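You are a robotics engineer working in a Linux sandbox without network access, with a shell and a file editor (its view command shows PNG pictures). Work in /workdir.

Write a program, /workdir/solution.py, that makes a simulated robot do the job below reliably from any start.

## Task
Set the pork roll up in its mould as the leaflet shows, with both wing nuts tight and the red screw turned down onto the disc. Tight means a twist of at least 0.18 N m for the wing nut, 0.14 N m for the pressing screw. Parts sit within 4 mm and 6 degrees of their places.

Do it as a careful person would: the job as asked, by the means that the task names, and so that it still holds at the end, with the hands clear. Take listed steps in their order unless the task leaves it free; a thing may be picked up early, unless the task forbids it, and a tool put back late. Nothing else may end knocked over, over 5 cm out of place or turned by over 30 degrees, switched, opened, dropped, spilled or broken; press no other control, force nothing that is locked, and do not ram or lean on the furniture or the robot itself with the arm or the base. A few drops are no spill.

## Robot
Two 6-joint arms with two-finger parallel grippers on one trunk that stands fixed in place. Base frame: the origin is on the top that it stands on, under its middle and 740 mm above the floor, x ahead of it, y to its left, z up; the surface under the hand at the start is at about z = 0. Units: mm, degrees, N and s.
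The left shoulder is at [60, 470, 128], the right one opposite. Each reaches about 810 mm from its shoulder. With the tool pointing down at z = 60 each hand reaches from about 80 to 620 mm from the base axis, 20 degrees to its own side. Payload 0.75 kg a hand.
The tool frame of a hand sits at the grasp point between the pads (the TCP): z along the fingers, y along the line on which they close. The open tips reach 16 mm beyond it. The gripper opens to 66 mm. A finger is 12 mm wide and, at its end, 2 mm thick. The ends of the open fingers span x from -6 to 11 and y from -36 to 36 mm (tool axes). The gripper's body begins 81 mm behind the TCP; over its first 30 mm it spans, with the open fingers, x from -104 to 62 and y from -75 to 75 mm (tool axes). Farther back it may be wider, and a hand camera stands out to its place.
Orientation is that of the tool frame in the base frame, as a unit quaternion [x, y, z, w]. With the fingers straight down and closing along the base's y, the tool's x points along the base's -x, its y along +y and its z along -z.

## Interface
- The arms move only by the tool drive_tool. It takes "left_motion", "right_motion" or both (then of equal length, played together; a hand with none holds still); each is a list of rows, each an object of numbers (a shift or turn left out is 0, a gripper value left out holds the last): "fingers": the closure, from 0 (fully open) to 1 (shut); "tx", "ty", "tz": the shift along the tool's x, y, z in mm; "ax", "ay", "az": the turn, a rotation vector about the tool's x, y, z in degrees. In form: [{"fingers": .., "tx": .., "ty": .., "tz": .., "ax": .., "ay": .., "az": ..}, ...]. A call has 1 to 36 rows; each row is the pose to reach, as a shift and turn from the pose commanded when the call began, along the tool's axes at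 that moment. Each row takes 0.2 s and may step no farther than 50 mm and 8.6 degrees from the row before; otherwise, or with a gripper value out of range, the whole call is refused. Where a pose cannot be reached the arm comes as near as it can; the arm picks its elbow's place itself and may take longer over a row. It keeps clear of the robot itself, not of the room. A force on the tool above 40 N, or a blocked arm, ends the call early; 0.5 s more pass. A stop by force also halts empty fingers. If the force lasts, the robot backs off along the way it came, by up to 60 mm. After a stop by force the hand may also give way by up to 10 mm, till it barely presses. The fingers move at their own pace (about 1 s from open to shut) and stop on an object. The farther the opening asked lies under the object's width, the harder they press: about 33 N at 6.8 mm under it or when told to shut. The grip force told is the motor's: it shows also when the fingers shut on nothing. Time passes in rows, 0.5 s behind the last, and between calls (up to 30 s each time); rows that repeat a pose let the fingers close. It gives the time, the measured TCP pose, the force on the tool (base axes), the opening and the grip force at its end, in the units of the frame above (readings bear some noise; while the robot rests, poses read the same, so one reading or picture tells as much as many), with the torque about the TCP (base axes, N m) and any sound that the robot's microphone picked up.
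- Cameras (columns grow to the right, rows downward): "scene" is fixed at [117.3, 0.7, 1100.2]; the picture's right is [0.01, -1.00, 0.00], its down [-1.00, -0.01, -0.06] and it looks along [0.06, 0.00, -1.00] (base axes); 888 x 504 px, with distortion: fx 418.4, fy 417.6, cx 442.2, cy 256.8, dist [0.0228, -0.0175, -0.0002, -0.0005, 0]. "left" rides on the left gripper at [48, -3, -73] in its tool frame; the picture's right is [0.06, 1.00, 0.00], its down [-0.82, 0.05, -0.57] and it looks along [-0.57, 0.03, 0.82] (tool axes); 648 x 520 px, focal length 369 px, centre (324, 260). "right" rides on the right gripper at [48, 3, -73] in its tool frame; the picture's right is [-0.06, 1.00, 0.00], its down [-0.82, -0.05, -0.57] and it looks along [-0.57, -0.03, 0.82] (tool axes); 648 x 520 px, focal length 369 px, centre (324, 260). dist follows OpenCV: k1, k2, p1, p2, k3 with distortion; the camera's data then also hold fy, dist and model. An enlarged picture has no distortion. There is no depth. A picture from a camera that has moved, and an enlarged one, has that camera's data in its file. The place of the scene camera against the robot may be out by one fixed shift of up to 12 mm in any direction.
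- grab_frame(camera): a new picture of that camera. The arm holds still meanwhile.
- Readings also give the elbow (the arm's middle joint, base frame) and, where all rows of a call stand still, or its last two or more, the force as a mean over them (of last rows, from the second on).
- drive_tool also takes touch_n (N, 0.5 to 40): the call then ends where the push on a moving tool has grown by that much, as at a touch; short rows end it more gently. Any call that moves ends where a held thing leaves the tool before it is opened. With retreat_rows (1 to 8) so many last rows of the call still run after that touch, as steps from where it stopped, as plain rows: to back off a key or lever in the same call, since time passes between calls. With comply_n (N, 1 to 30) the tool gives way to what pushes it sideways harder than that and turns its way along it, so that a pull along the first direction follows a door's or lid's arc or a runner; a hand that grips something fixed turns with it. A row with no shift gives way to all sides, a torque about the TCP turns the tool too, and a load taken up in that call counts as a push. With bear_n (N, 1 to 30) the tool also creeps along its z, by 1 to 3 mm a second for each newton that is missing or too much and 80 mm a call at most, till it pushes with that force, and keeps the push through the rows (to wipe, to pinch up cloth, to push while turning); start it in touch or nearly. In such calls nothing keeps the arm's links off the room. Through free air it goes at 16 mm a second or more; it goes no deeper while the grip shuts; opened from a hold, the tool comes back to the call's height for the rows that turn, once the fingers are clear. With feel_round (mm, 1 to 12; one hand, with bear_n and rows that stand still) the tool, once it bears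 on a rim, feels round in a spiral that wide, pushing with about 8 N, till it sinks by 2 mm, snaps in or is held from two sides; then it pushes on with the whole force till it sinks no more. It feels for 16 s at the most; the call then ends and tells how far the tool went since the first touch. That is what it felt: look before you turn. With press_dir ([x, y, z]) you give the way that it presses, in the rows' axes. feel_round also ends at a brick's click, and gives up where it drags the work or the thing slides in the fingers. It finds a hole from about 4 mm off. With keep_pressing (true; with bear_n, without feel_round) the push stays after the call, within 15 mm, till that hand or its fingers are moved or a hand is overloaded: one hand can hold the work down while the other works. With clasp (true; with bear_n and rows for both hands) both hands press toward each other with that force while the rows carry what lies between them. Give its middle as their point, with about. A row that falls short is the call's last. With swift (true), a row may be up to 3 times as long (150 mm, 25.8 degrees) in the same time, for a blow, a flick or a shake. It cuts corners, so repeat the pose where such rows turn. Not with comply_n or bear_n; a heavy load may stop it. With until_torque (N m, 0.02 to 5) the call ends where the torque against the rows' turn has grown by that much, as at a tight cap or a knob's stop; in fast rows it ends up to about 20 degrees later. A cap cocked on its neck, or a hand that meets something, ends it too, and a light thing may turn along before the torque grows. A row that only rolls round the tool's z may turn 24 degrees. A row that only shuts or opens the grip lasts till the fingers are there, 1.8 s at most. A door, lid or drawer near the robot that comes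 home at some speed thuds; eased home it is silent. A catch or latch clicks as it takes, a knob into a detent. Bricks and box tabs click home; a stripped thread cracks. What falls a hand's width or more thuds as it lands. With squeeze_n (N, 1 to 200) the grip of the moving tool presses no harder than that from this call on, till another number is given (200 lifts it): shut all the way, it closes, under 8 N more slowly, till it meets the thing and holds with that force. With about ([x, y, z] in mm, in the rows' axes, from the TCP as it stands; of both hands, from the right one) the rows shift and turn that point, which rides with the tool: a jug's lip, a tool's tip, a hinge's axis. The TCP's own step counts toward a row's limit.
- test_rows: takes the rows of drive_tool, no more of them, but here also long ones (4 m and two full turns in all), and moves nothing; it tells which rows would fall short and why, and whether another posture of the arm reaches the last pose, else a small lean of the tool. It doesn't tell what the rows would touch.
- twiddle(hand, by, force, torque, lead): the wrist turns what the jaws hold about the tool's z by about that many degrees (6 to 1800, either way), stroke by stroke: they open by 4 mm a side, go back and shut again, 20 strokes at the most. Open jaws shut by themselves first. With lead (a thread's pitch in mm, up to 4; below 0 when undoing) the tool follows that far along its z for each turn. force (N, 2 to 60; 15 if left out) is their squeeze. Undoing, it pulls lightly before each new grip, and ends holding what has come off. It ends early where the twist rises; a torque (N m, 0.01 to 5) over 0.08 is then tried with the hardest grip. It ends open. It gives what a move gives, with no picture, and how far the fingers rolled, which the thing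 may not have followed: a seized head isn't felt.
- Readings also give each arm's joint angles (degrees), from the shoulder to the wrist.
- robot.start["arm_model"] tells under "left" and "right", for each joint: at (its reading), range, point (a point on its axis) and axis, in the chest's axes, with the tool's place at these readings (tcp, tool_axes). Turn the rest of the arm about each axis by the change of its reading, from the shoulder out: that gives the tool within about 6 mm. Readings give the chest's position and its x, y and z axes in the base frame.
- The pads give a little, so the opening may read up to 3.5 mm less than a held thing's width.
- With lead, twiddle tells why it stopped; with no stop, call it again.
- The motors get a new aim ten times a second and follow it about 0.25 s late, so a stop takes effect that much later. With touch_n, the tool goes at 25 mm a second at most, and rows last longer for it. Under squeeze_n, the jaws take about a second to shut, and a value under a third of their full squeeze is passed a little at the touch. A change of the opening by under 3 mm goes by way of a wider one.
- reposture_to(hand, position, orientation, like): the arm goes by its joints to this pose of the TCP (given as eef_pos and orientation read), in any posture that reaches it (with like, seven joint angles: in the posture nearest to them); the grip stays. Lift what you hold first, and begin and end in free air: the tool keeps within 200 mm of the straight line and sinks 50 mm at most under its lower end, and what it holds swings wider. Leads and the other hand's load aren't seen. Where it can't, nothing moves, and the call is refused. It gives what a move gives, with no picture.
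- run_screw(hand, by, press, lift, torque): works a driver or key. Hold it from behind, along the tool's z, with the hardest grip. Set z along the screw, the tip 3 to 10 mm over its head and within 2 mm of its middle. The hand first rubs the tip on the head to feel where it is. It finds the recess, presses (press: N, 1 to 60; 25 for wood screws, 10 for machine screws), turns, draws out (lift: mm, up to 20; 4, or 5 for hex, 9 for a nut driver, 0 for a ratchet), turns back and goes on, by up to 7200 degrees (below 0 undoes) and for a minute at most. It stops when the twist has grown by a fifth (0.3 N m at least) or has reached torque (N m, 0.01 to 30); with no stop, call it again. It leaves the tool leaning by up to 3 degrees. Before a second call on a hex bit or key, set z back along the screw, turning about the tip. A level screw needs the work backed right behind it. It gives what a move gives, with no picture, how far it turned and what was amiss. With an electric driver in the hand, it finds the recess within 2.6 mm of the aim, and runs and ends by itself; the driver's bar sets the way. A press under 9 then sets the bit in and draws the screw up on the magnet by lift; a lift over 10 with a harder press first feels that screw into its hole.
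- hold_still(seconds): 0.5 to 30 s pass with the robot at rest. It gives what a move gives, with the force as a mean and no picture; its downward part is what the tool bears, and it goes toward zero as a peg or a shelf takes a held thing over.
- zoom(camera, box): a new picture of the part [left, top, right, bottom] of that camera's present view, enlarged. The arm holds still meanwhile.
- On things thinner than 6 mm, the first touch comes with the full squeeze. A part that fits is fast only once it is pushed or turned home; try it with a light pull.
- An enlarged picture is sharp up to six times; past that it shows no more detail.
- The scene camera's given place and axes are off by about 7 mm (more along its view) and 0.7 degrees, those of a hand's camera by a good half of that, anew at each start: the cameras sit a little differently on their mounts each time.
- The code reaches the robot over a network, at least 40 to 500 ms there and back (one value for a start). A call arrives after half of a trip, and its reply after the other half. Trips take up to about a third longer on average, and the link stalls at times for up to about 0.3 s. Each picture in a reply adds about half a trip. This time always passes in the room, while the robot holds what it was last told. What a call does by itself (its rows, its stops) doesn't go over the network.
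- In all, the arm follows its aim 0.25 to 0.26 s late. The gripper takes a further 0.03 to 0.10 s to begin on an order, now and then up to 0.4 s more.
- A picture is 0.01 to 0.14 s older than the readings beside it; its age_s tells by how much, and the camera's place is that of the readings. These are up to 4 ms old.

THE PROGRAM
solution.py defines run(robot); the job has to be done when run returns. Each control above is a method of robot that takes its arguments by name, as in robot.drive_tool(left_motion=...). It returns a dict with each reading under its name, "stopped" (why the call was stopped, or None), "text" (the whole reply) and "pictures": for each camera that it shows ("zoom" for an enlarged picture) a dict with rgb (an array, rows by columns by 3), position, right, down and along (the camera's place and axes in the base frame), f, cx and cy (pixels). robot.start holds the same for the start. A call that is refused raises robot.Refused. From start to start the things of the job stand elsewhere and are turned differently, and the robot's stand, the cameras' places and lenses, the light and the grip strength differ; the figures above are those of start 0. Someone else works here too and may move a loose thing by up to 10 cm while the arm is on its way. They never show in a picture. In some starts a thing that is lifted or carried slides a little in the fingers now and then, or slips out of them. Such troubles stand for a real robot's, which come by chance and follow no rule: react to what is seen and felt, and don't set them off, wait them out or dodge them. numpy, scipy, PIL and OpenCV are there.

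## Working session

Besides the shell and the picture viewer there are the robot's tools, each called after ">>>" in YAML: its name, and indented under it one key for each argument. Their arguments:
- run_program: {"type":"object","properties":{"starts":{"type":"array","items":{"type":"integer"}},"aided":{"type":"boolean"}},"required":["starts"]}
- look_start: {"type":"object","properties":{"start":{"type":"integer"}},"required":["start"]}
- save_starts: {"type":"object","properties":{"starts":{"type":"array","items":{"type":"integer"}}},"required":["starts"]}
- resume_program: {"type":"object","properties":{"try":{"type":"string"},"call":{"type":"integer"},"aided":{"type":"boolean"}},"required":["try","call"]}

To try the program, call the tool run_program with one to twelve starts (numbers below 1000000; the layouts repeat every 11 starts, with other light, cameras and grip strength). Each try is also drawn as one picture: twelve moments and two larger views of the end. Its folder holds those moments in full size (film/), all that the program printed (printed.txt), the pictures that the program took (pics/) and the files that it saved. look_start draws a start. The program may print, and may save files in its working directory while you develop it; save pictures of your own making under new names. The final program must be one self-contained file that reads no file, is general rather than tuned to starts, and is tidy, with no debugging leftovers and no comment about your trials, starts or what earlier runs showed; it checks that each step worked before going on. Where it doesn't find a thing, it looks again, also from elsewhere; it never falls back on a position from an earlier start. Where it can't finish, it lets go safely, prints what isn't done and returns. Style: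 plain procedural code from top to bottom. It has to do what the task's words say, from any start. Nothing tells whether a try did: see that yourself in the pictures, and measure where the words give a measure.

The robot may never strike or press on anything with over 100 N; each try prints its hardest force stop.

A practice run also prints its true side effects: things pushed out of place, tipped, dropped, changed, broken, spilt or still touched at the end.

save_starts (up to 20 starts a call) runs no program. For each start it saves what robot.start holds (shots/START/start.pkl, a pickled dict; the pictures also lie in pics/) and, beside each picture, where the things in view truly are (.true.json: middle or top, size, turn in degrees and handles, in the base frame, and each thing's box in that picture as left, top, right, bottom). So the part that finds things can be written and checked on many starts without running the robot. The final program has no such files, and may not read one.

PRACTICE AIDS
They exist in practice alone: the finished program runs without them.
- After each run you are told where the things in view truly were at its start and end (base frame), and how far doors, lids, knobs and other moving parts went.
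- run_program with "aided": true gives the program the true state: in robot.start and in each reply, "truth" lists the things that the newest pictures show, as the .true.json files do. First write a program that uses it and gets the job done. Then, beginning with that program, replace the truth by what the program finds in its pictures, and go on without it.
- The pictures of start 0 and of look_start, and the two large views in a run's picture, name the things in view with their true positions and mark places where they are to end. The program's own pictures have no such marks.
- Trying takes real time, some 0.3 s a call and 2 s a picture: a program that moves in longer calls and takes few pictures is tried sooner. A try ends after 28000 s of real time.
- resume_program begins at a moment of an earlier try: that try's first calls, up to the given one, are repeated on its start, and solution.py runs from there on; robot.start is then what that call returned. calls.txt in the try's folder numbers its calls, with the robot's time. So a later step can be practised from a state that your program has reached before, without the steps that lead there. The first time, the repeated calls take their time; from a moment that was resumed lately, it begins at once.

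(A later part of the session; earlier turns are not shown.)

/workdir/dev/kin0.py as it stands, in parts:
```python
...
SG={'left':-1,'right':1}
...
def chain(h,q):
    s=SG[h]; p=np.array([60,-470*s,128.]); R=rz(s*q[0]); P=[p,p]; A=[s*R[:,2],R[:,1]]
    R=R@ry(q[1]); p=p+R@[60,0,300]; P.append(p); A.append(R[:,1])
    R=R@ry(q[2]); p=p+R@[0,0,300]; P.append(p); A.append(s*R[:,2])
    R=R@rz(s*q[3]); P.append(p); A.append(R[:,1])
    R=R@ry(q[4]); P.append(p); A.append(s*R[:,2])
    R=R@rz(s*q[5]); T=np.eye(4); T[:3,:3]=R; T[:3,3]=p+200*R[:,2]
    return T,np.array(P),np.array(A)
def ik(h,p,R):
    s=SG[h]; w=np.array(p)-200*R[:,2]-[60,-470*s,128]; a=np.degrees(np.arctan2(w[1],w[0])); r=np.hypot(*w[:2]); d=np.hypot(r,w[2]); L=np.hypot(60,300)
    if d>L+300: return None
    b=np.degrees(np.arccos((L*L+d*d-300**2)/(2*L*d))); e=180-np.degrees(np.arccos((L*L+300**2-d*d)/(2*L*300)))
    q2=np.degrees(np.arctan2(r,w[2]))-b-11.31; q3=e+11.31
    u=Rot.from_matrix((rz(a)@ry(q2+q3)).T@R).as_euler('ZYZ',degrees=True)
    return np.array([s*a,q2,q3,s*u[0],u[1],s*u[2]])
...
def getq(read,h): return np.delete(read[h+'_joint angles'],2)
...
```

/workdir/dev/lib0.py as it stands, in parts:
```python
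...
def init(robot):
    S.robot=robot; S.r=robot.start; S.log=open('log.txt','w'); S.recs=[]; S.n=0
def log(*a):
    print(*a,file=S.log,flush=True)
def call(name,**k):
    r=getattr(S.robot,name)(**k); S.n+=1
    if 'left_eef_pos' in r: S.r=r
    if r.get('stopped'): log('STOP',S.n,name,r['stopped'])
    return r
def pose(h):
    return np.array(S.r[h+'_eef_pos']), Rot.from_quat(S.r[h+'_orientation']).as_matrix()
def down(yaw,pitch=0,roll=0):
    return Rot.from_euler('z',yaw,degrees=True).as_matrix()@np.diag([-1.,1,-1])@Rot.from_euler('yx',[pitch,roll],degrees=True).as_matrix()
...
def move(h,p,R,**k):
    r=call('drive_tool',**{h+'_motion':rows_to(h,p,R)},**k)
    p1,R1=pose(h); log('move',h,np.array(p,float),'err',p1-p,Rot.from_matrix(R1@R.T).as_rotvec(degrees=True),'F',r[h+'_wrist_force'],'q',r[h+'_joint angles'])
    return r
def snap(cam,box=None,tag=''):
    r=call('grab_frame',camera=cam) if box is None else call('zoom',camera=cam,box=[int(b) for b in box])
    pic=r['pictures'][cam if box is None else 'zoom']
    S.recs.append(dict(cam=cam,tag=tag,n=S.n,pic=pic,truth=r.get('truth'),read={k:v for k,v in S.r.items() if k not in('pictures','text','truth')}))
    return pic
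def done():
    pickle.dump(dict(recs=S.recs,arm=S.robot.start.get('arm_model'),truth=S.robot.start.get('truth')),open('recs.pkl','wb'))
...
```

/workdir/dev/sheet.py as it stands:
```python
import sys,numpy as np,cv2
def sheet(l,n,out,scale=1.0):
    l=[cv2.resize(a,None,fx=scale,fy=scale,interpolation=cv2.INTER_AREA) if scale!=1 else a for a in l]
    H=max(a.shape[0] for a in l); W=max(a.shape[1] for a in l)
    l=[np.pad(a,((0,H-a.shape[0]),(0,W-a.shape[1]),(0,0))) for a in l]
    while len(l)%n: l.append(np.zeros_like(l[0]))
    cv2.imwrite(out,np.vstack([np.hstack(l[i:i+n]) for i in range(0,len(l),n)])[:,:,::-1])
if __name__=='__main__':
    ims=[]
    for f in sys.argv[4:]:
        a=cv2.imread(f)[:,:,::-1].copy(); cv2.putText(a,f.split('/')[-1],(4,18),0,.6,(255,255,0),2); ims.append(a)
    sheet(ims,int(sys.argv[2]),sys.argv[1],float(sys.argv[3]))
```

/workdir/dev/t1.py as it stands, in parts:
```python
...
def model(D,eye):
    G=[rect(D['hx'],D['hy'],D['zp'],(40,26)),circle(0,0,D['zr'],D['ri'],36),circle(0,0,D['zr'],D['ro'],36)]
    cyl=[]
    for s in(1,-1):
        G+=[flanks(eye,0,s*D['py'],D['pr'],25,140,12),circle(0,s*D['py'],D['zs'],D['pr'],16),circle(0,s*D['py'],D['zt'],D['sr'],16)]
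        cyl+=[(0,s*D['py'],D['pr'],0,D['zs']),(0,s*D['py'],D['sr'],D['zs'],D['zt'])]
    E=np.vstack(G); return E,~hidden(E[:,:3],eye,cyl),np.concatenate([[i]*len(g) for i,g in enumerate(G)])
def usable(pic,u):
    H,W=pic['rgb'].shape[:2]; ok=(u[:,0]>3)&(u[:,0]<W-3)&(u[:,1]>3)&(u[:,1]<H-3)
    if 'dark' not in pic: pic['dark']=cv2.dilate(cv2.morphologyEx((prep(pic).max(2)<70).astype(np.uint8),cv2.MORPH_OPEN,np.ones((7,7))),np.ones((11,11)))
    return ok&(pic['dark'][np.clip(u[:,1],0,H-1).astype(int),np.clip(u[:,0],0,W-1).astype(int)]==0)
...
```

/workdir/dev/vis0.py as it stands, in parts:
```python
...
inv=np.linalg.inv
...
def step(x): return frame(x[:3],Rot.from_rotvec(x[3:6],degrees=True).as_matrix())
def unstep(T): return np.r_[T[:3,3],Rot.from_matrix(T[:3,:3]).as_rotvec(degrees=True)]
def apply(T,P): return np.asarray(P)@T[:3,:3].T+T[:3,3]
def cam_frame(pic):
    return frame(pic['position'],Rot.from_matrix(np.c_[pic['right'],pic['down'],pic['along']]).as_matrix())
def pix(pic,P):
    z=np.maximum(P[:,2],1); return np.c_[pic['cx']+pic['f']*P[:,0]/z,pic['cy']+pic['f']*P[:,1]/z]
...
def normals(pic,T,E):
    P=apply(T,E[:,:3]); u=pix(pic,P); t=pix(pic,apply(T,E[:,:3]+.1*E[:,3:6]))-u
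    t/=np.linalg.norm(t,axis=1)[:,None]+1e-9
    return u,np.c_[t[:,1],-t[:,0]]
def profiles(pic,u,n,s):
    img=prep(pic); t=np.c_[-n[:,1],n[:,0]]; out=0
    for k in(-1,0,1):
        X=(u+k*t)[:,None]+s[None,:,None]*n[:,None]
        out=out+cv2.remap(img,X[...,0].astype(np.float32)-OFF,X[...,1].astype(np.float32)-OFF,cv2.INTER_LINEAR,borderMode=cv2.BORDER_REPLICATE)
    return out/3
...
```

View /workdir/v/a.png

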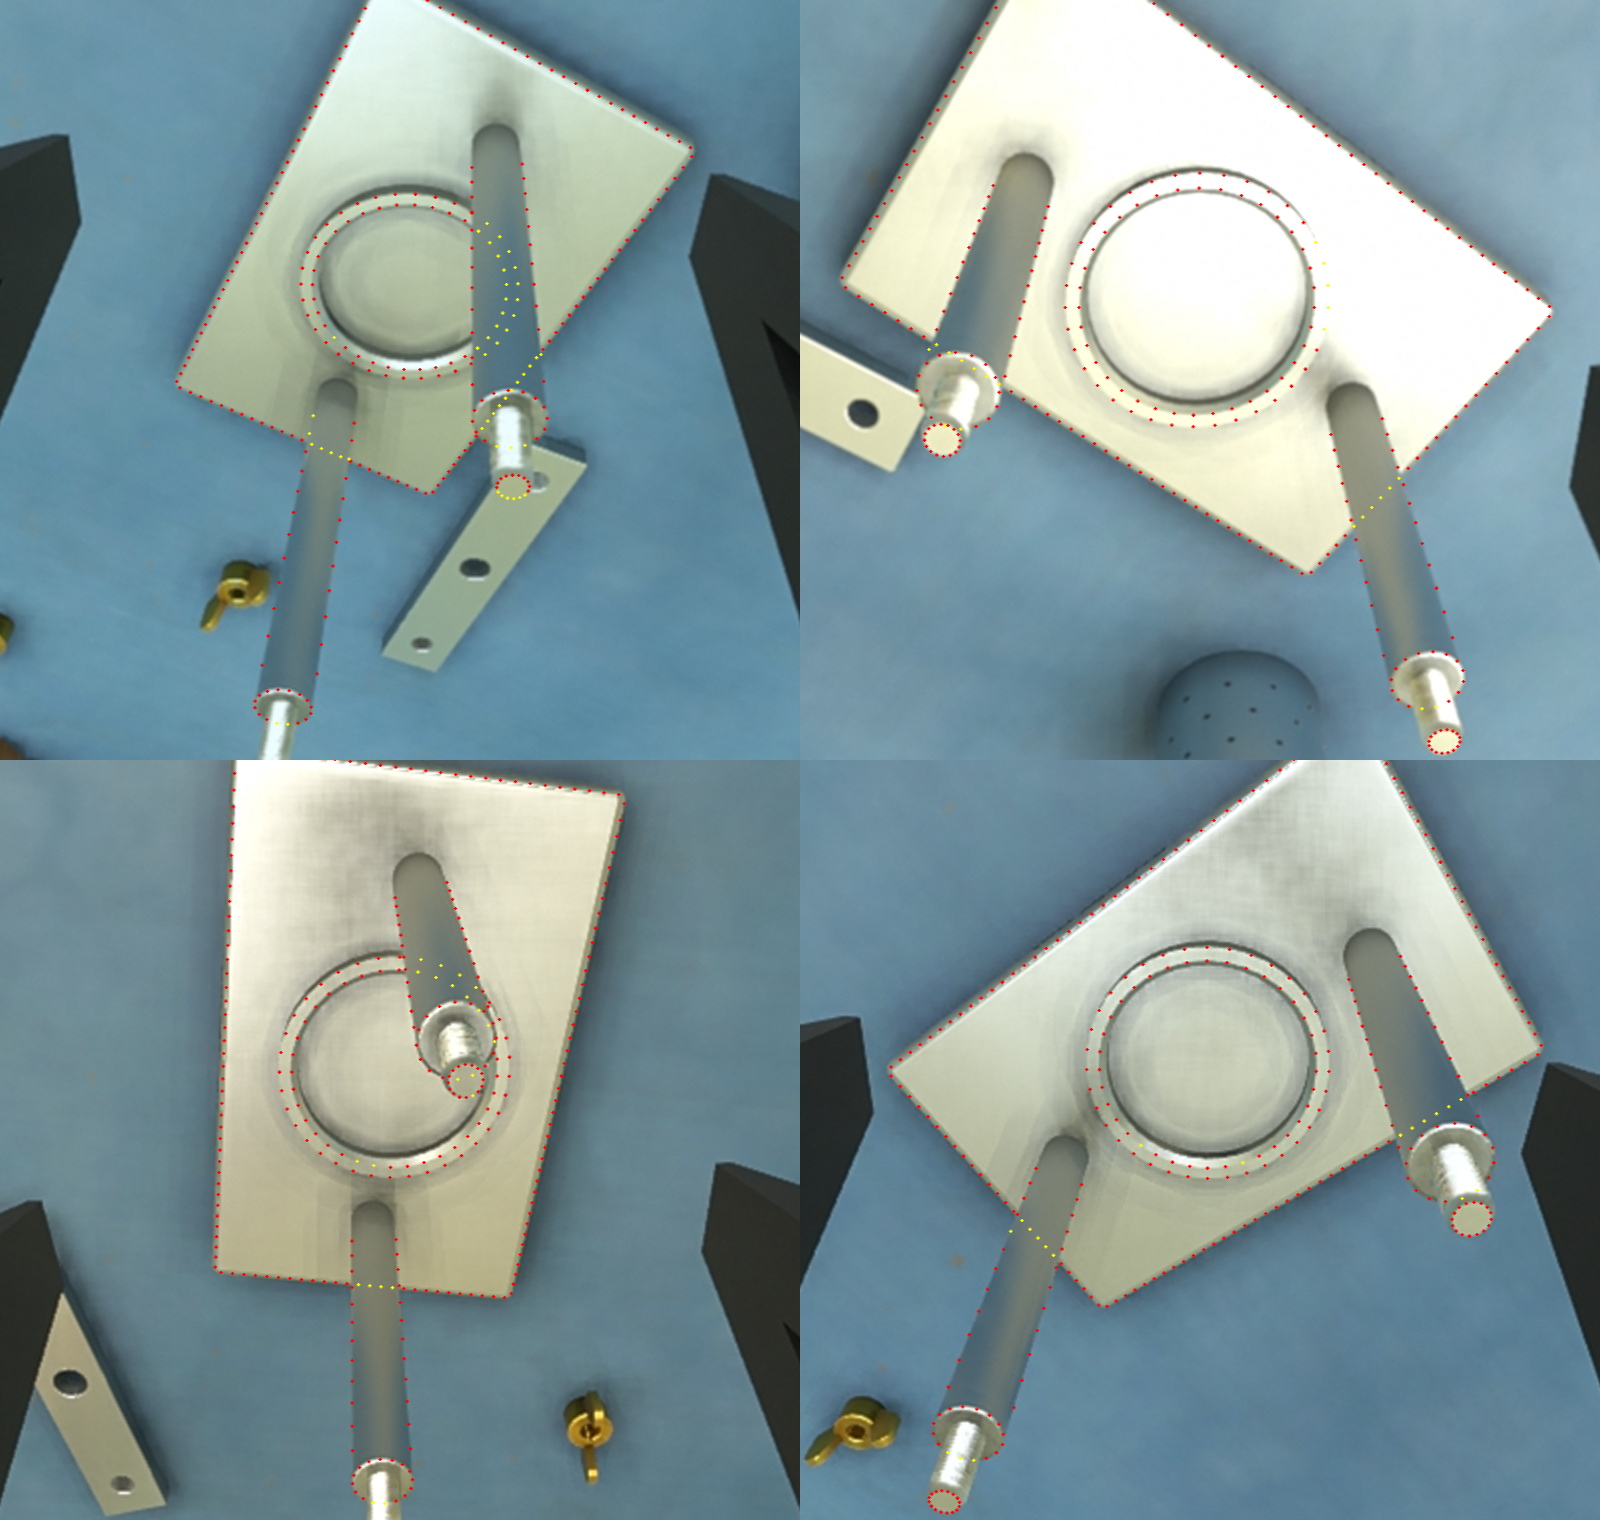

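```bash
cd /workdir/dev; cat > t4.py <<'E'
from t1 import *
import t1
obs=pickle.load(open('obs.pkl','rb')); D=pickle.load(open('D.pkl','rb')); D.update(hx=55,hy=85,zp=12)
def search2(pic,u,n,rng,chroma):
    s=np.arange(-rng-1,rng+1.01,.5); pr=profiles(pic,u,n,s); dg=pr[:,2:]-pr[:,:-2]
    g=np.where(chroma[:,None],3*abs(dg[...,2]-dg[...,0]),np.linalg.norm(dg,axis=2)); s=s[1:-1]
    pk=(g[:,1:-1]>=g[:,:-2])&(g[:,1:-1]>g[:,2:])
    sc=np.where(pk,np.sqrt(g[:,1:-1])*np.exp(-.5*(s[1:-1]/rng)**2),0); j=sc.argmax(1)+1; i=np.arange(len(u))
    a,b,c=g[i,j-1],g[i,j],g[i,j+1]; d=s[j]+.25*(a-c)/(a-2*b+c-1e-9)
    return d,np.where(sc.max(1)>0,b,0)
def fit(pic,T,D,ranges):
    for rng in ranges:
        E,v,g=model(D,inv(T)[:3,3]); u,n=normals(pic,T,E); d,w=search2(pic,u,n,rng,g==0); ok=v&usable(pic,u)&(w>6); q=u+d[:,None]*n
        f=lambda x:np.r_[((pix(pic,apply(T@step(x),E[ok,:3]))-q[ok])*n[ok]).sum(1),x*.03]
        T=T@step(least_squares(f,np.zeros(6),loss='cauchy',f_scale=rng/5).x)
    return T,E,ok,q,n,g
keys=['hx','hy','zp','ri','ro','zr','pr','zs','sr']
for it in range(6):
    H=np.zeros((len(keys),)*2); b=np.zeros(len(keys)); tot=0; R=[];G=[]
    for o in obs[::2] if it<5 else obs:
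        pic=o['pic']; T,E,ok,q,n,gg=fit(pic,o['T'],D,[5,3]); o['T']=T; eye=inv(T)[:3,3]
        def f(x):
            DD=dict(D); DD.update({k:D[k]+v for k,v in zip(keys,x[6:])})
            return ((pix(pic,apply(T@step(x[:6]),model(DD,eye)[0][ok,:3]))-q[ok])*n[ok]).sum(1)
        r=f(np.zeros(6+len(keys))); J=np.array([(f(e*.01)-r)/.01 for e in np.eye(6+len(keys))]).T; w=1/(1+(r/.7)**2); R+=list(r);G+=list(gg[ok])
        A=J.T@(J*w[:,None]); g=J.T@(w*r); K=A[6:,:6]@inv(A[:6,:6]); H+=A[6:,6:]-K@A[:6,6:]; b+=g[6:]-K@g[:6]; tot+=(abs(r)<.7).sum()
        pic.pop('img'); pic.pop('dark')
    dx=-np.linalg.solve(H,b)*1.3
    for k,v in zip(keys,dx): D[k]+=v
    R=np.array(R);G=np.array(G)
    print(tot,{k:round(float(v),2) for k,v in D.items()},np.array([np.median(abs(R[G==k])) for k in range(9)]))
pickle.dump(obs,open('obs2.pkl','wb'))
E
python3 t4.py
cat > t5.py <<'E'
from vis0 import *
from kin0 import *
obs=pickle.load(open('obs2.pkl','rb'))
def grav(h,q):
    T,P,A=chain(h,q); c=[(P[1]+P[2])/2,(P[2]+P[3])/2,P[3]+100*T[:3,2]]; m=[.8,.7,.9]; first=[1,2,4]
    return np.array([sum(A[i]@np.cross(ci-P[i],[0,0,-9.81*mi]) for ci,mi,f in zip(c,m,[1,3,5]) if i<=f)/1000 for i in range(6)])
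def err(h,q,d):
    return chain(h,q+d)[0]@inv(chain(h,q)[0])
for run in sorted({o['run'] for o in obs}):
  for h in('left','right'):
    O=[o for o in obs if o['run']==run and o['h']==h]
    for mode in range(3):
        def res(x):
            out=[]
            for o in O:
                q=getq(o['read'],h); d=x[:6]+(x[18:24]*grav(h,q) if mode>1 else 0)
                C=step(x[12:18]*(mode>0))@err(h,q,d)@cam_frame(o['pic'])@step(x[6:12]); M=o['B']@inv(o['T'])
                e=unstep(inv(M)@C); out.append(np.r_[M[:3,:3]@e[:3],M[:3,:3]@e[3:]*6])
            return np.r_[np.ravel(out),x*np.r_[[.1]*6,[.1]*3,[.5]*3,[.1]*3,[1]*3,[.3]*6]]
        s=least_squares(res,np.zeros(24),loss='soft_l1'); r=s.fun[:len(O)*6].reshape(-1,6)
        print(run[-6:],h,mode,'rms',np.sqrt((r**2).mean(0))/[1,1,1,6,6,6],'dq',s.x[:6],'cam',s.x[6:12],*(['base',s.x[12:18]] if mode else []),*(['k',s.x[18:]] if mode>1 else []))
E
python3 t5.py
```

```text
11312 {'hx': 55.01, 'hy': 85.06, 'zp': 12.74, 'ri': 32.23, 'ro': 36.02, 'zr': 21.38, 'py': 56.0, 'pr': 7.41, 'zs': 146.67, 'sr': 2.99, 'zt': 166.0} [0.31 0.3  0.35 0.15 0.36 0.19 0.17 0.4  0.21]
11888 {'hx': 54.98, 'hy': 85.03, 'zp': 12.85, 'ri': 32.23, 'ro': 36.04, 'zr': 21.49, 'py': 56.0, 'pr': 7.41, 'zs': 146.66, 'sr': 2.99, 'zt': 166.0} [0.2  0.19 0.17 0.15 0.37 0.13 0.17 0.36 0.17]
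11881 {'hx': 54.98, 'hy': 85.03, 'zp': 12.88, 'ri': 32.23, 'ro': 36.03, 'zr': 21.51, 'py': 56.0, 'pr': 7.41, 'zs': 146.65, 'sr': 2.99, 'zt': 166.0} [0.21 0.19 0.15 0.15 0.36 0.13 0.18 0.35 0.18]
11862 {'hx': 54.97, 'hy': 85.03, 'zp': 12.89, 'ri': 32.23, 'ro': 36.03, 'zr': 21.51, 'py': 56.0, 'pr': 7.41, 'zs': 146.65, 'sr': 2.99, 'zt': 166.0} [0.21 0.19 0.16 0.15 0.36 0.13 0.17 0.36 0.18]
11890 {'hx': 54.97, 'hy': 85.03, 'zp': 12.89, 'ri': 32.23, 'ro': 36.03, 'zr': 21.52, 'py': 56.0, 'pr': 7.41, 'zs': 146.65, 'sr': 2.99, 'zt': 166.0} [0.2  0.19 0.16 0.15 0.36 0.13 0.17 0.36 0.17]
23011 {'hx': 55.02, 'hy': 85.14, 'zp': 12.73, 'ri': 32.24, 'ro': 36.05, 'zr': 21.37, 'py': 56.0, 'pr': 7.4, 'zs': 146.65, 'sr': 2.98, 'zt': 166.0} [0.2  0.22 0.18 0.15 0.37 0.15 0.18 0.4  0.19]
start0 left 0 rms [0.72 1.11 1.06 0.06 0.03 0.05] dq [-0.53 -0.63  0.21  3.12 -0.84  0.21] cam [ 0.49 -1.67 -5.17  0.01 -0.22 -0.18]
start0 left 1 rms [0.38 0.17 0.51 0.03 0.02 0.05] dq [-0.73  0.29 -0.6   3.2  -0.9  -0.25] cam [ 1.61  1.28 -6.8   0.05 -0.25 -0.18] base [-3.04  3.31 -1.56 -0.03 -0.12  0.29]
start0 left 2 rms [0.39 0.21 0.46 0.02 0.02 0.06] dq [-0.73  0.39  0.41  3.22 -0.94 -0.24] cam [ 1.57  1.19 -6.77  0.03 -0.26 -0.18] base [-2.98  3.65 -1.7   0.04 -0.12  0.29] k [ 0.   -0.02 -0.27  0.02  0.41  0.  ]
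start0 right 0 rms [0.36 0.57 0.94 0.04 0.09 0.06] dq [ 0.3   0.42 -0.31 -0.73  0.34 -1.08] cam [-0.95 -1.68  3.98  0.22 -0.19 -0.19]
start0 right 1 rms [0.23 0.3  0.22 0.04 0.04 0.03] dq [ 0.08  0.13 -0.08 -0.41  0.21 -1.22] cam [-1.34 -2.55  3.97  0.05 -0.08 -0.04] base [ 1.16 -1.13 -2.84 -0.5  -0.32  0.08]
start0 right 2 rms [0.22 0.29 0.18 0.03 0.04 0.03] dq [ 0.06  0.22  0.15 -0.4   0.17 -1.28] cam [-1.39 -2.28  3.39 -0.   -0.09 -0.03] base [ 0.85 -1.6  -4.07 -0.64 -0.27  0.05] k [-0.   -0.03 -0.07 -0.32 -0.08  0.  ]
start4 left 0 rms [0.49 0.51 1.29 0.05 0.06 0.06] dq [-0.09  0.19 -0.28  0.73  0.23  0.7 ] cam [-3.7  -0.24 -0.56 -0.22  0.26  0.22]
start4 left 1 rms [0.31 0.37 0.37 0.06 0.06 0.05] dq [-0.29  0.19 -0.19  1.01 -0.03  0.49] cam [-2.55 -1.24  0.37 -0.42  0.12  0.12] base [-0.18  2.41 -0.78  0.52 -0.27  0.04]
start4 left 2 rms [0.3  0.31 0.37 0.04 0.04 0.05] dq [-0.32  0.39 -0.59  1.01 -0.04  0.37] cam [-2.07 -0.93 -0.37 -0.49  0.12  0.11] base [-0.98  2.81 -2.35  0.67 -0.21  0.11] k [-0.   -0.04  0.09 -0.32 -0.16  0.  ]
start4 right 0 rms [0.47 0.46 0.42 0.08 0.04 0.06] dq [ 0.2  -0.02 -0.54  0.08 -0.12  3.52] cam [-0.93 -7.06 -6.39 -0.15 -0.27  0.05]
start4 right 1 rms [0.28 0.46 0.27 0.06 0.02 0.05] dq [ 0.07 -0.12 -0.43  0.01 -0.35  3.23] cam [-1.81 -6.47 -6.98 -0.21 -0.23  0.06] base [-1.89  0.02 -0.88 -0.19  0.18 -0.15]
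start4 right 2 rms [0.25 0.41 0.27 0.05 0.04 0.05] dq [ 0.06 -0.16  0.03 -0.01 -0.38  3.23] cam [-1.88 -6.72 -6.4  -0.17 -0.23  0.06] base [-1.85  0.57  0.72 -0.08  0.15 -0.14] k [-0.    0.02 -0.1   0.08  0.57  0.  ]
start6 left 0 rms [0.95 0.32 0.69 0.06 0.07 0.06] dq [-2.12 -0.06 -0.11  4.08  1.36 -0.34] cam [ 1.26  1.95  0.73  0.12 -0.07 -0.23]
start6 left 1 rms [0.37 0.13 0.58 0.03 0.03 0.06] dq [-1.57  0.16 -0.35  4.2   1.44  0.63] cam [-0.79  3.42 -0.53  0.13 -0.16 -0.14] base [ 4.4   4.4  -2.14 -0.05 -0.14 -0.28]
start6 left 2 rms [0.37 0.13 0.55 0.03 0.03 0.06] dq [-1.57  0.23 -0.03  4.21  1.41  0.62] cam [-0.82  3.43 -0.61  0.1  -0.16 -0.14] base [ 4.35  4.75 -2.46  0.01 -0.12 -0.27] k [-0.   -0.02 -0.09 -0.06  0.12  0.  ]
start6 right 0 rms [0.3  0.52 0.88 0.06 0.04 0.04] dq [-0.65 -0.09  0.25  2.14 -0.01  1.47] cam [ 3.    0.16  0.82  0.38 -0.18 -0.25]
start6 right 1 rms [0.12 0.18 0.22 0.03 0.03 0.03] dq [-0.73  0.28  0.14  2.35 -0.21  1.35] cam [ 2.52  1.19  1.92  0.41 -0.08 -0.11] base [ 0.3  -3.17  0.48 -0.05 -0.36 -0.01]
start6 right 2 rms [0.14 0.18 0.18 0.02 0.03 0.04] dq [-0.73  0.35 -0.22  2.34 -0.22  1.3 ] cam [ 2.45  1.38  1.58  0.37 -0.09 -0.11] base [-0.07 -3.55 -0.34 -0.15 -0.31 -0.05] k [-0.   -0.02  0.08 -0.38 -0.06  0.  ]
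```

```bash
cd /workdir; cat > solution.py <<'E'
import sys; sys.path.insert(0,'/workdir/dev')
from lib0 import *
from kin0 import *
def run(robot):
    init(robot); h='left'
    p=np.array([240,120,220.]); R=down(-30)
    move(h,[240,200,260],R); move(h,p,R)
    def d(rows,tag,**k):
        r=call('drive_tool',left_motion=rows,**k); p1,R1=pose(h); log(tag.ljust(14),r['clock'],R.T@(p1-p),Rot.from_matrix(R.T@R1).as_rotvec(degrees=True),'F',R.T@r[h+'_wrist_force'],r[h+'_opening'],r['stopped'])
    d([{}],'still'); d([{}]*5,'still5'); d([{}]*5,'still5')
    d([{'fingers':0}],'f0'); d([{'fingers':.3}],'f.3'); d([{'fingers':0}],'f0')
    for ax in('tx','ty','tz'):
        for v in(1,1,1,1,1,1,-1,-1,-1,-1,-1,-1,-1,-1,1,1): d([{ax:v}],f'{ax} {v}')
    for i in range(3):
        d([{'tx':10}],'tx10'); d([{'tx':-10}],'tx-10')
        d([{'tz':10}],'tz10'); d([{'tz':-10}],'tz-10')
        d([{'ty':10}],'ty10'); d([{'ty':-10}],'ty-10')
        for a in(8,4):
            d([{'tx':a*(-.75)**k,'ty':a*(-.75)**k*.5,'tz':a*(-.75)**k} for k in range(10)]+[{}],'dither')
    for hh in('left','right'):
        move(hh,[430,-300*SG[hh],200],down(0,25))
        for f in(0,.35,.7,1,0):
            call('drive_tool',**{hh+'_motion':[{'fingers':f}]}); snap(hh,tag='fingers')
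    done()
E
```

```text
(no output)
```

>>> run_program:
  starts: [0]

```text
start 0: the program ran to its end; ended at 105 s after 102 calls; force stops 0; side effects: none; picture: runs/007_start0/film.png
truly, at the start (base frame, mm): mould tube middle [361.0, 149.0, 55.0], turned -126.0 degrees; wrapped pork roll middle [143.0, 337.0, 50.0], turned -74.0 degrees; pressing disc middle [248.0, 297.0, 13.0], turned -60.0 degrees; mould crossbar middle [333.0, -76.0, 5.0], turned -85.0 degrees; wing nut middle [251.0, -142.0, 12.0], turned -112.0 degrees; wing nut middle [162.0, -237.0, 12.0], turned -79.0 degrees; pressing screw middle [193.0, -375.0, 44.0], turned -128.0 degrees; mould base middle [240.0, 40.0, 83.0], turned -90.0 degrees; screw block middle [193.0, -375.0, 18.0], turned -128.0 degrees; leaflet middle [706.0, -51.0, 133.0], turned -91.0 degrees
truly, at the end (base frame, mm): mould tube middle [361.0, 149.0, 55.0], turned -126.0 degrees; wrapped pork roll middle [143.0, 337.0, 50.0], turned -74.0 degrees; pressing disc middle [248.0, 297.0, 13.0], turned -60.0 degrees; mould crossbar middle [333.0, -76.0, 5.0], turned -85.0 degrees; wing nut middle [251.0, -142.0, 12.0], turned -112.0 degrees; wing nut middle [162.0, -237.0, 12.0], turned -79.0 degrees; pressing screw middle [193.0, -375.0, 44.0], turned -128.0 degrees; screw block middle [193.0, -375.0, 18.0], turned -128.0 degrees; mould base middle [240.0, 40.0, 83.0], turned -90.0 degrees; leaflet middle [706.0, -51.0, 133.0], turned -91.0 degrees
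```

```bash
cd /workdir; cat runs/007*/log.txt | cut -c1-120 | head -82
```

```text
move left [240. 200. 260.] err [ 1.7 -0.4 -1.2] [0.03 0.11 0.34] F [3.7, -4.4, 2.2] q [56.1, -6.1, 0.0, 91.2, 0.0, 95.1,
move left [240. 120. 220.] err [-2.4  3.5  1.6] [ 0.03  0.11 -0.38] F [-1.7, 4.9, -1.8] q [62.8, 5.9, 0.0, 83.9, 0.1, 90
still          3.6 [ 3.18  1.51 -1.6 ] [0.03 0.11 0.27] F [3.86 3.08 1.5 ] 65.8 None
still5         5.3 [ 2.95  1.3  -1.8 ] [0.   0.   0.27] F [4.68 3.3  1.9 ] 65.8 None
still5         7.0 [ 2.76  1.18 -1.9 ] [0.   0.   0.27] F [3.06 2.5  1.  ] 65.8 None
f0             7.9 [ 2.57  1.06 -1.9 ] [0.   0.   0.27] F [3.21 1.96 1.  ] 65.8 None
f.3            9.0 [ 2.22 -0.36 -2.  ] [-0.12 -0.44  0.27] F [-0.34  1.01 -1.2 ] 45.9 None
f0             10.2 [ 2.03 -0.48 -2.  ] [-0.01 -0.47  0.27] F [ 1.39  0.81 -0.2 ] 66.2 None
tx 1           11.1 [ 2.03 -0.48 -1.9 ] [-0.01 -0.47  0.27] F [-0.78  0.45 -1.  ] 66.2 None
tx 1           12.0 [ 2.22 -0.36 -1.5 ] [-0.12 -0.44  0.27] F [-4.12 -2.13 -1.7 ] 66.2 None
tx 1           13.0 [ 3.3  -0.29 -0.1 ] [-0.17 -0.19  0.27] F [-4.65 -2.86 -2.1 ] 66.2 None
tx 1           13.9 [ 3.79 -1.03 -0.3 ] [-0.17 -0.19  0.27] F [-3.44 -1.36 -0.5 ] 66.2 None
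tx 1           14.8 [ 4.24 -1.06  0.1 ] [-0.14 -0.08  0.27] F [-6.33 -3.16 -2.2 ] 66.2 None
tx 1           15.6 [ 5.45 -0.95  1.9 ] [-0.44  0.12  0.38] F [-6.28 -3.88 -1.3 ] 66.2 None
tx -1          16.5 [ 5.59 -0.92  1.9 ] [-0.44  0.12  0.38] F [-5.33 -3.04  0.  ] 66.2 None
tx -1          17.4 [ 5.64 -0.83  1.8 ] [-0.44  0.12  0.38] F [-2.26 -1.12 -0.9 ] 66.2 None
tx -1          18.3 [ 5.59 -0.92  1.7 ] [-0.44  0.12  0.38] F [-1.81 -1.73  0.9 ] 66.2 None
tx -1          19.2 [ 5.33 -0.77  1.2 ] [-0.36 -0.02  0.27] F [3.19 2.32 3.3 ] 66.2 None
tx -1          20.0 [ 4.56 -0.09  0.4 ] [-0.25 -0.05  0.27] F [3.86 2.28 2.5 ] 66.2 None
tx -1          20.9 [ 3.53 -0.08 -0.8 ] [-0.2  -0.3   0.27] F [5.26 2.51 3.9 ] 66.2 None
tx -1          21.8 [ 3.05 -0.72 -1.4 ] [-0.12 -0.44  0.27] F [5.46 2.85 3.3 ] 66.2 None
tx -1          22.7 [ 1.87 -0.16 -2.6 ] [-0.09 -0.33  0.13] F [6.89 4.34 3.2 ] 66.2 None
tx 1           23.6 [ 1.74 -0.19 -2.7 ] [-0.01 -0.47  0.16] F [1.61 1.38 0.4 ] 66.2 None
tx 1           24.4 [ 1.74 -0.19 -2.7 ] [-0.09 -0.33  0.13] F [2.48 0.3  0.8 ] 66.2 None
ty 1           25.3 [ 1.79 -0.11 -2.7 ] [-0.09 -0.33  0.13] F [-0.68 -0.18  0.1 ] 66.2 None
ty 1           26.2 [ 1.92 -0.07 -2.4 ] [-0.09 -0.33  0.13] F [-4.18 -2.44 -2.4 ] 66.2 None
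ty 1           27.1 [ 1.94  0.96 -1.3 ] [-0.17 -0.19  0.27] F [-4.59 -2.55 -2.  ] 66.2 None
ty 1           28.0 [ 1.74  1.42 -1.3 ] [-0.17 -0.19  0.27] F [-3.62 -2.07 -1.6 ] 66.2 None
ty 1           28.8 [ 1.67  2.5  -0.4 ] [-0.28 -0.16  0.27] F [-3.9  -2.95 -2.8 ] 66.2 None
ty 1           29.8 [ 1.56  2.91 -0.4 ] [-0.28 -0.16  0.27] F [-3.2  -2.54 -2.1 ] 66.2 None
ty -1          30.7 [ 1.49  3.18 -0.3 ] [-0.28 -0.16  0.27] F [-4.08 -3.07 -1.  ] 66.2 None
ty -1          31.6 [ 1.66  3.08 -0.4 ] [-0.28 -0.16  0.27] F [-2.24 -1.48 -1.  ] 66.2 None
ty -1          32.5 [ 1.79  2.89 -0.5 ] [-0.28 -0.16  0.27] F [-1.04 -0.21 -0.9 ] 66.2 None
ty -1          33.3 [ 1.79  2.89 -0.5 ] [-0.28 -0.16  0.27] F [-2.32 -0.62 -0.5 ] 66.2 None
ty -1          34.2 [ 2.33  2.23 -0.4 ] [-0.28 -0.16  0.27] F [0.2  0.35 0.3 ] 66.2 None
ty -1          35.1 [ 2.98  1.17 -0.4 ] [-0.28 -0.16  0.27] F [2.38 1.52 1.4 ] 66.2 None
ty -1          36.0 [ 3.41  0.11 -0.9 ] [-0.17 -0.19  0.27] F [3.36 2.22 3.  ] 66.2 None
ty -1          36.9 [ 4.05 -1.18 -0.7 ] [-0.17 -0.19  0.38] F [3.87 1.69 2.4 ] 66.2 None
ty 1           37.8 [ 3.91 -1.22 -0.9 ] [-0.17 -0.19  0.38] F [2.84 1.71 1.8 ] 66.2 None
ty 1           38.6 [ 3.86 -1.31 -1.  ] [-0.17 -0.19  0.38] F [3.44 2.75 1.9 ] 66.2 None
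tz 1           39.5 [ 3.73 -1.34 -1.  ] [-0.17 -0.19  0.38] F [ 0.67 -0.04 -0.6 ] 66.2 None
tz 1           40.4 [ 3.18 -1.49 -1.2 ] [-0.09 -0.33  0.38] F [-1.76 -0.25 -2.3 ] 66.2 None
tz 1           41.3 [ 2.67 -1.77 -1.1 ] [-0.01 -0.47  0.38] F [-0.89 -1.34 -2.7 ] 66.2 None
tz 1           42.1 [ 2.57 -1.95  0.2 ] [-0.01 -0.47  0.27] F [-0.88 -1.92 -2.9 ] 66.2 None
tz 1           43.1 [ 2.58 -1.72  1.7 ] [-0.01 -0.47  0.27] F [-1.61 -2.19 -3.2 ] 66.2 None
tz 1           44.0 [ 2.53 -1.81  2.  ] [-0.01 -0.47  0.27] F [-2.62 -2.53 -3.1 ] 66.2 None
tz -1          44.8 [ 2.53 -1.81  2.1 ] [-0.01 -0.47  0.27] F [-0.9  -0.75 -1.9 ] 66.2 None
tz -1          45.7 [ 2.72 -1.69  2.1 ] [-0.12 -0.44  0.27] F [1.68 1.92 1.7 ] 66.2 None
tz -1          46.6 [ 3.19 -1.27  2.  ] [-0.2  -0.3   0.27] F [2.74 1.54 3.8 ] 66.2 None
tz -1          47.5 [ 3.29 -1.09  1.2 ] [-0.17 -0.19  0.27] F [3.4  2.89 3.7 ] 66.2 None
tz -1          48.4 [ 3.24 -1.18  1.  ] [-0.17 -0.19  0.27] F [4.14 1.77 3.1 ] 66.2 None
tz -1          49.2 [ 3.   -0.81 -0.4 ] [-0.2  -0.3   0.27] F [3.68 1.57 3.5 ] 66.2 None
tz -1          50.1 [ 3.18 -0.68 -0.5 ] [-0.17 -0.19  0.27] F [3.98 2.9  3.3 ] 66.2 None
tz -1          51.0 [ 3.46 -0.61 -1.3 ] [-0.17 -0.19  0.27] F [3.87 2.5  2.7 ] 66.2 None
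tz 1           51.9 [ 3.32 -0.65 -1.4 ] [-0.17 -0.19  0.27] F [1.   0.93 0.  ] 66.2 None
tz 1           52.8 [ 3.32 -0.65 -1.4 ] [-0.17 -0.19  0.27] F [-0.06  0.5   0.5 ] 66.2 None
tx10           53.6 [9.64 0.09 2.  ] [-0.52  0.26  0.38] F [-7.67 -3.89 -2.1 ] 66.2 None
tx-10          54.5 [ 4.13  0.16 -2.5 ] [-0.01 -0.47  0.16] F [5.12 2.47 2.9 ] 66.2 None
tz10           55.4 [ 2.89 -0.4   3.6 ] [ 0.04 -0.72  0.27] F [-0.42 -0.33 -2.3 ] 66.2 None
tz-10          56.4 [ 4.14  0.38 -0.2 ] [-0.12 -0.44  0.16] F [5.35 3.26 3.8 ] 66.2 None
ty10           57.3 [0.64 7.71 0.6 ] [-0.28 -0.16  0.27] F [-6.89 -3.53 -2.6 ] 66.2 None
ty-10          58.2 [ 3.93  0.62 -1.2 ] [-0.09 -0.33  0.38] F [4.21 2.88 2.8 ] 66.2 None
dither         61.0 [ 3.07 -0.27 -1.7 ] [-0.09 -0.33  0.27] F [2.25 1.7  1.6 ] 66.2 None
dither         63.9 [ 2.82 -0.12 -1.6 ] [-0.09 -0.33  0.27] F [3.11 1.78 2.8 ] 66.2 None
tx10           64.8 [11.17 -0.45  1.2 ] [-0.52  0.26  0.38] F [-5.4  -5.55 -3.1 ] 66.2 None
tx-10          65.7 [ 5.29 -0.63 -3.  ] [-0.01 -0.47  0.27] F [5.11 3.05 3.4 ] 66.2 None
tz10           66.6 [ 3.56 -0.44  2.4 ] [ 0.04 -0.72  0.27] F [ 0.21 -0.24 -3.7 ] 66.2 None
tz-10          67.4 [ 3.48 -0.16 -2.4 ] [-0.01 -0.47  0.27] F [6.19 3.93 3.  ] 66.2 None
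ty10           68.3 [ 0.47  7.01 -0.9 ] [-0.17 -0.19  0.16] F [-5.15 -2.92 -1.3 ] 66.2 None
ty-10          69.2 [ 3.02  0.22 -2.9 ] [-0.01 -0.47  0.38] F [5.13 4.08 3.7 ] 66.2 None
dither         72.1 [ 2.69  0.06 -0.9 ] [-0.14 -0.08  0.38] F [2.64 2.98 3.2 ] 66.2 None
dither         75.0 [ 3.26 -0.15 -1.8 ] [-0.17 -0.19  0.27] F [-0.46 -0.2   0.1 ] 66.2 None
tx10           75.9 [10.79 -0.92  2.8 ] [-0.52  0.26  0.49] F [-7.11 -4.32 -2.7 ] 66.2 None
tx-10          76.8 [ 3.84 -0.14 -2.4 ] [-0.01 -0.47  0.27] F [5.24 3.67 3.8 ] 66.2 None
tz10           77.6 [ 2.8  -1.15  3.7 ] [ 0.04 -0.72  0.27] F [-1.1  1.1 -3.4] 66.2 None
tz-10          78.5 [ 4.   -0.46 -1.6 ] [-0.12 -0.44  0.38] F [4.87 3.43 2.5 ] 66.2 None
ty10           79.4 [0.84 7.25 0.8 ] [-0.25 -0.05  0.27] F [-5.89 -3.41 -2.2 ] 66.2 None
ty-10          80.3 [ 3.3   0.52 -1.6 ] [-0.12 -0.44  0.38] F [4.86 2.62 2.3 ] 66.2 None
dither         83.2 [ 2.98  0.36 -0.5 ] [-0.28 -0.16  0.27] F [2.85 1.93 2.3 ] 66.2 None
dither         86.2 [ 2.93  0.27 -0.5 ] [-0.25 -0.05  0.27] F [2.43 1.6  2.8 ] 66.2 None
move left [430. 300. 200.] err [-0.8  2.8  1.4] [-0.56 -0.15  0.12] F [-7.3, 3.8, -3.2] q [20.0, 25.5, 0.0, 62.8, 9.8, 1
move right [ 430. -300.  200.] err [ 0.9 -2.   2.2] [ 0.35 -0.18 -0.55] F [-8.1, -2.4, -2.5] q [20.1, 25.8, 0.0, 62.0, 9
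```

```bash
cd /workdir; cat > solution.py <<'E'
import sys; sys.path.insert(0,'/workdir/dev')
from lib0 import *
from kin0 import *
def run(robot):
    init(robot); out=[]
    for h,p in(('left',[240,90,220.]),('right',[250,-250,150.])):
        s=-SG[h]; R=down(-30*s)
        move(h,[240,250*s,260],R); move(h,p,R)
        q0=ik(h,p,R); Tc=chain(h,q0)[0]
        seq=np.r_[np.arange(0,1.6,.15),np.arange(1.5,-1.6,-.15),np.arange(-1.5,.1,.15),1.5,-1.5,0,1.5,0,-1.5,0,.5,0,-.5,0,.7,0,-.7,0]
        for a in seq:
            qc=q0+a*np.array([1,-1,1,1.5,1.5,1.5]); T=chain(h,qc)[0]; D=np.linalg.inv(Tc)@T; Tc=T
            row=dict(zip(('tx','ty','tz','ax','ay','az'),map(float,np.r_[D[:3,3],Rot.from_matrix(D[:3,:3]).as_rotvec(degrees=True)])))
            r=call('drive_tool',**{h+'_motion':[row]*3}); out.append((h,qc,q0,{k:v for k,v in r.items() if k.startswith(h)}))
        move(h,[300,300*s,260],R)
    pickle.dump(out,open('out.pkl','wb'))
    for hh in('left','right'):
        move(hh,[330,-350*SG[hh],230],down(0,25))
        for f in(0,.35,.7,1,0):
            call('drive_tool',**{hh+'_motion':[{'fingers':f}]}); snap(hh,tag='fingers')
    done()
E
cat > dev/t6.py <<'E'
from vis0 import *
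from kin0 import *
import glob
for d in sorted(glob.glob('/workdir/runs/008_*')):
  out=pickle.load(open(d+'/out.pkl','rb'))
  for h in('left','right'):
    X=[];Y=[]
    for k,(hh,qc,q0,r) in enumerate([o for o in out if o[0]==h]):
        q=ik(h,r[h+'_eef_pos'],Rot.from_quat(r[h+'_orientation']).as_matrix()); T,P,A=chain(h,q)
        F=np.array(r.get(h+'_mean force',r[h+'_wrist_force'])); M=np.array(r[h+'_ft_torque'])
        tau=np.array([A[i]@(M+np.cross(T[:3,3]-P[i],F)/1000) for i in range(6)])
        X.append(qc-q);Y.append(tau)
        if d.endswith('t0') and h=='left' and (k%2==0 or k>42): print(round(qc[0]-q0[0],2),'lag',qc-q,'tau',tau)
    X=np.array(X);Y=np.array(Y)
    print(d[-6:],h,'band',(X[[8,9,10,41,42]].mean(0)-X[25:32].mean(0))/2,'K',np.array([np.polyfit(X[:,i],Y[:,i],1)[0] for i in range(6)]),'res deg',np.array([np.std(X[:,i]-np.polyval(np.polyfit(Y[:,i],X[:,i],1),Y[:,i])) for i in range(6)]))
E
```

```text
(no output)
```

>>> run_program:
  starts: [0,4,6]

```text
start 0: the program ran to its end; ended at 179 s after 144 calls; force stops 0; side effects: none; picture: runs/008_start0/film.png
truly, at the start (base frame, mm): mould tube middle [361.0, 149.0, 55.0], turned -126.0 degrees; wrapped pork roll middle [143.0, 337.0, 50.0], turned -74.0 degrees; pressing disc middle [248.0, 297.0, 13.0], turned -60.0 degrees; mould crossbar middle [333.0, -76.0, 5.0], turned -85.0 degrees; wing nut middle [251.0, -142.0, 12.0], turned -112.0 degrees; wing nut middle [162.0, -237.0, 12.0], turned -79.0 degrees; pressing screw middle [193.0, -375.0, 44.0], turned -128.0 degrees; mould base middle [240.0, 40.0, 83.0], turned -90.0 degrees; screw block middle [193.0, -375.0, 18.0], turned -128.0 degrees; leaflet middle [706.0, -51.0, 133.0], turned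 -91.0 degrees
truly, at the end (base frame, mm): mould tube middle [361.0, 149.0, 55.0], turned -126.0 degrees; wrapped pork roll middle [143.0, 337.0, 50.0], turned -74.0 degrees; pressing disc middle [248.0, 297.0, 13.0], turned -60.0 degrees; mould crossbar middle [333.0, -76.0, 5.0], turned -85.0 degrees; wing nut middle [251.0, -142.0, 12.0], turned -112.0 degrees; wing nut middle [162.0, -237.0, 12.0], turned -79.0 degrees; pressing screw middle [193.0, -375.0, 44.0], turned -128.0 degrees; screw block middle [193.0, -375.0, 18.0], turned -128.0 degrees; mould base middle [240.0, 40.0, 83.0], turned -90.0 degrees

start 4: the program ran to its end; ended at 161 s after 144 calls; force stops 0; side effects: none; picture: runs/008_start4/film.png
truly, at the start (base frame, mm): mould tube middle [348.0, 158.0, 55.0], turned -122.0 degrees; wrapped pork roll middle [145.0, 249.0, 50.0], turned -92.0 degrees; pressing disc middle [139.0, 352.0, 13.0], turned -75.0 degrees; mould crossbar middle [131.0, -204.0, 5.0], turned -70.0 degrees; wing nut middle [339.0, -206.0, 12.0], turned -81.0 degrees; wing nut middle [200.0, -354.0, 12.0], turned -83.0 degrees; pressing screw middle [314.0, -455.0, 44.0], turned -117.0 degrees; mould base middle [240.0, -60.0, 83.0], turned -90.0 degrees; screw block middle [314.0, -455.0, 18.0], turned -117.0 degrees; leaflet middle [698.0, -21.0, 133.0], turned -85.0 degrees
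truly, at the end (base frame, mm): mould tube middle [348.0, 158.0, 55.0], turned -122.0 degrees; wrapped pork roll middle [145.0, 249.0, 50.0], turned -92.0 degrees; pressing disc middle [139.0, 352.0, 13.0], turned -75.0 degrees; mould crossbar middle [131.0, -204.0, 5.0], turned -70.0 degrees; wing nut middle [339.0, -206.0, 12.0], turned -81.0 degrees; wing nut middle [200.0, -354.0, 12.0], turned -83.0 degrees; pressing screw middle [314.0, -455.0, 44.0], turned -117.0 degrees; screw block middle [314.0, -455.0, 18.0], turned -117.0 degrees; mould base middle [240.0, -60.0, 83.0], turned -90.0 degrees

start 6: the program ran to its end; ended at 180 s after 144 calls; force stops 0; side effects: none; picture: runs/008_start6/film.png
truly, at the start (base frame, mm): mould tube middle [144.0, 241.0, 55.0], turned -126.0 degrees; wrapped pork roll middle [323.0, 215.0, 50.0], turned -94.0 degrees; pressing disc middle [223.0, 373.0, 13.0], turned -86.0 degrees; mould crossbar middle [197.0, -195.0, 5.0], turned -93.0 degrees; wing nut middle [145.0, -97.0, 12.0], turned -68.0 degrees; wing nut middle [288.0, -164.0, 12.0], turned -104.0 degrees; pressing screw middle [263.0, -372.0, 44.0], turned -130.0 degrees; mould base middle [240.0, 40.0, 83.0], turned -90.0 degrees; screw block middle [263.0, -372.0, 18.0], turned -130.0 degrees; leaflet middle [671.0, 141.0, 133.0], turned -87.0 degrees
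truly, at the end (base frame, mm): mould tube middle [144.0, 241.0, 55.0], turned -126.0 degrees; wrapped pork roll middle [323.0, 215.0, 50.0], turned -94.0 degrees; pressing disc middle [223.0, 373.0, 13.0], turned -86.0 degrees; mould crossbar middle [197.0, -195.0, 5.0], turned -93.0 degrees; wing nut middle [145.0, -97.0, 12.0], turned -68.0 degrees; wing nut middle [288.0, -164.0, 12.0], turned -104.0 degrees; pressing screw middle [263.0, -372.0, 44.0], turned -130.0 degrees; screw block middle [263.0, -372.0, 18.0], turned -130.0 degrees; mould base middle [240.0, 40.0, 83.0], turned -90.0 degrees; leaflet middle [671.0, 141.0, 133.0], turned -87.0 degrees
```

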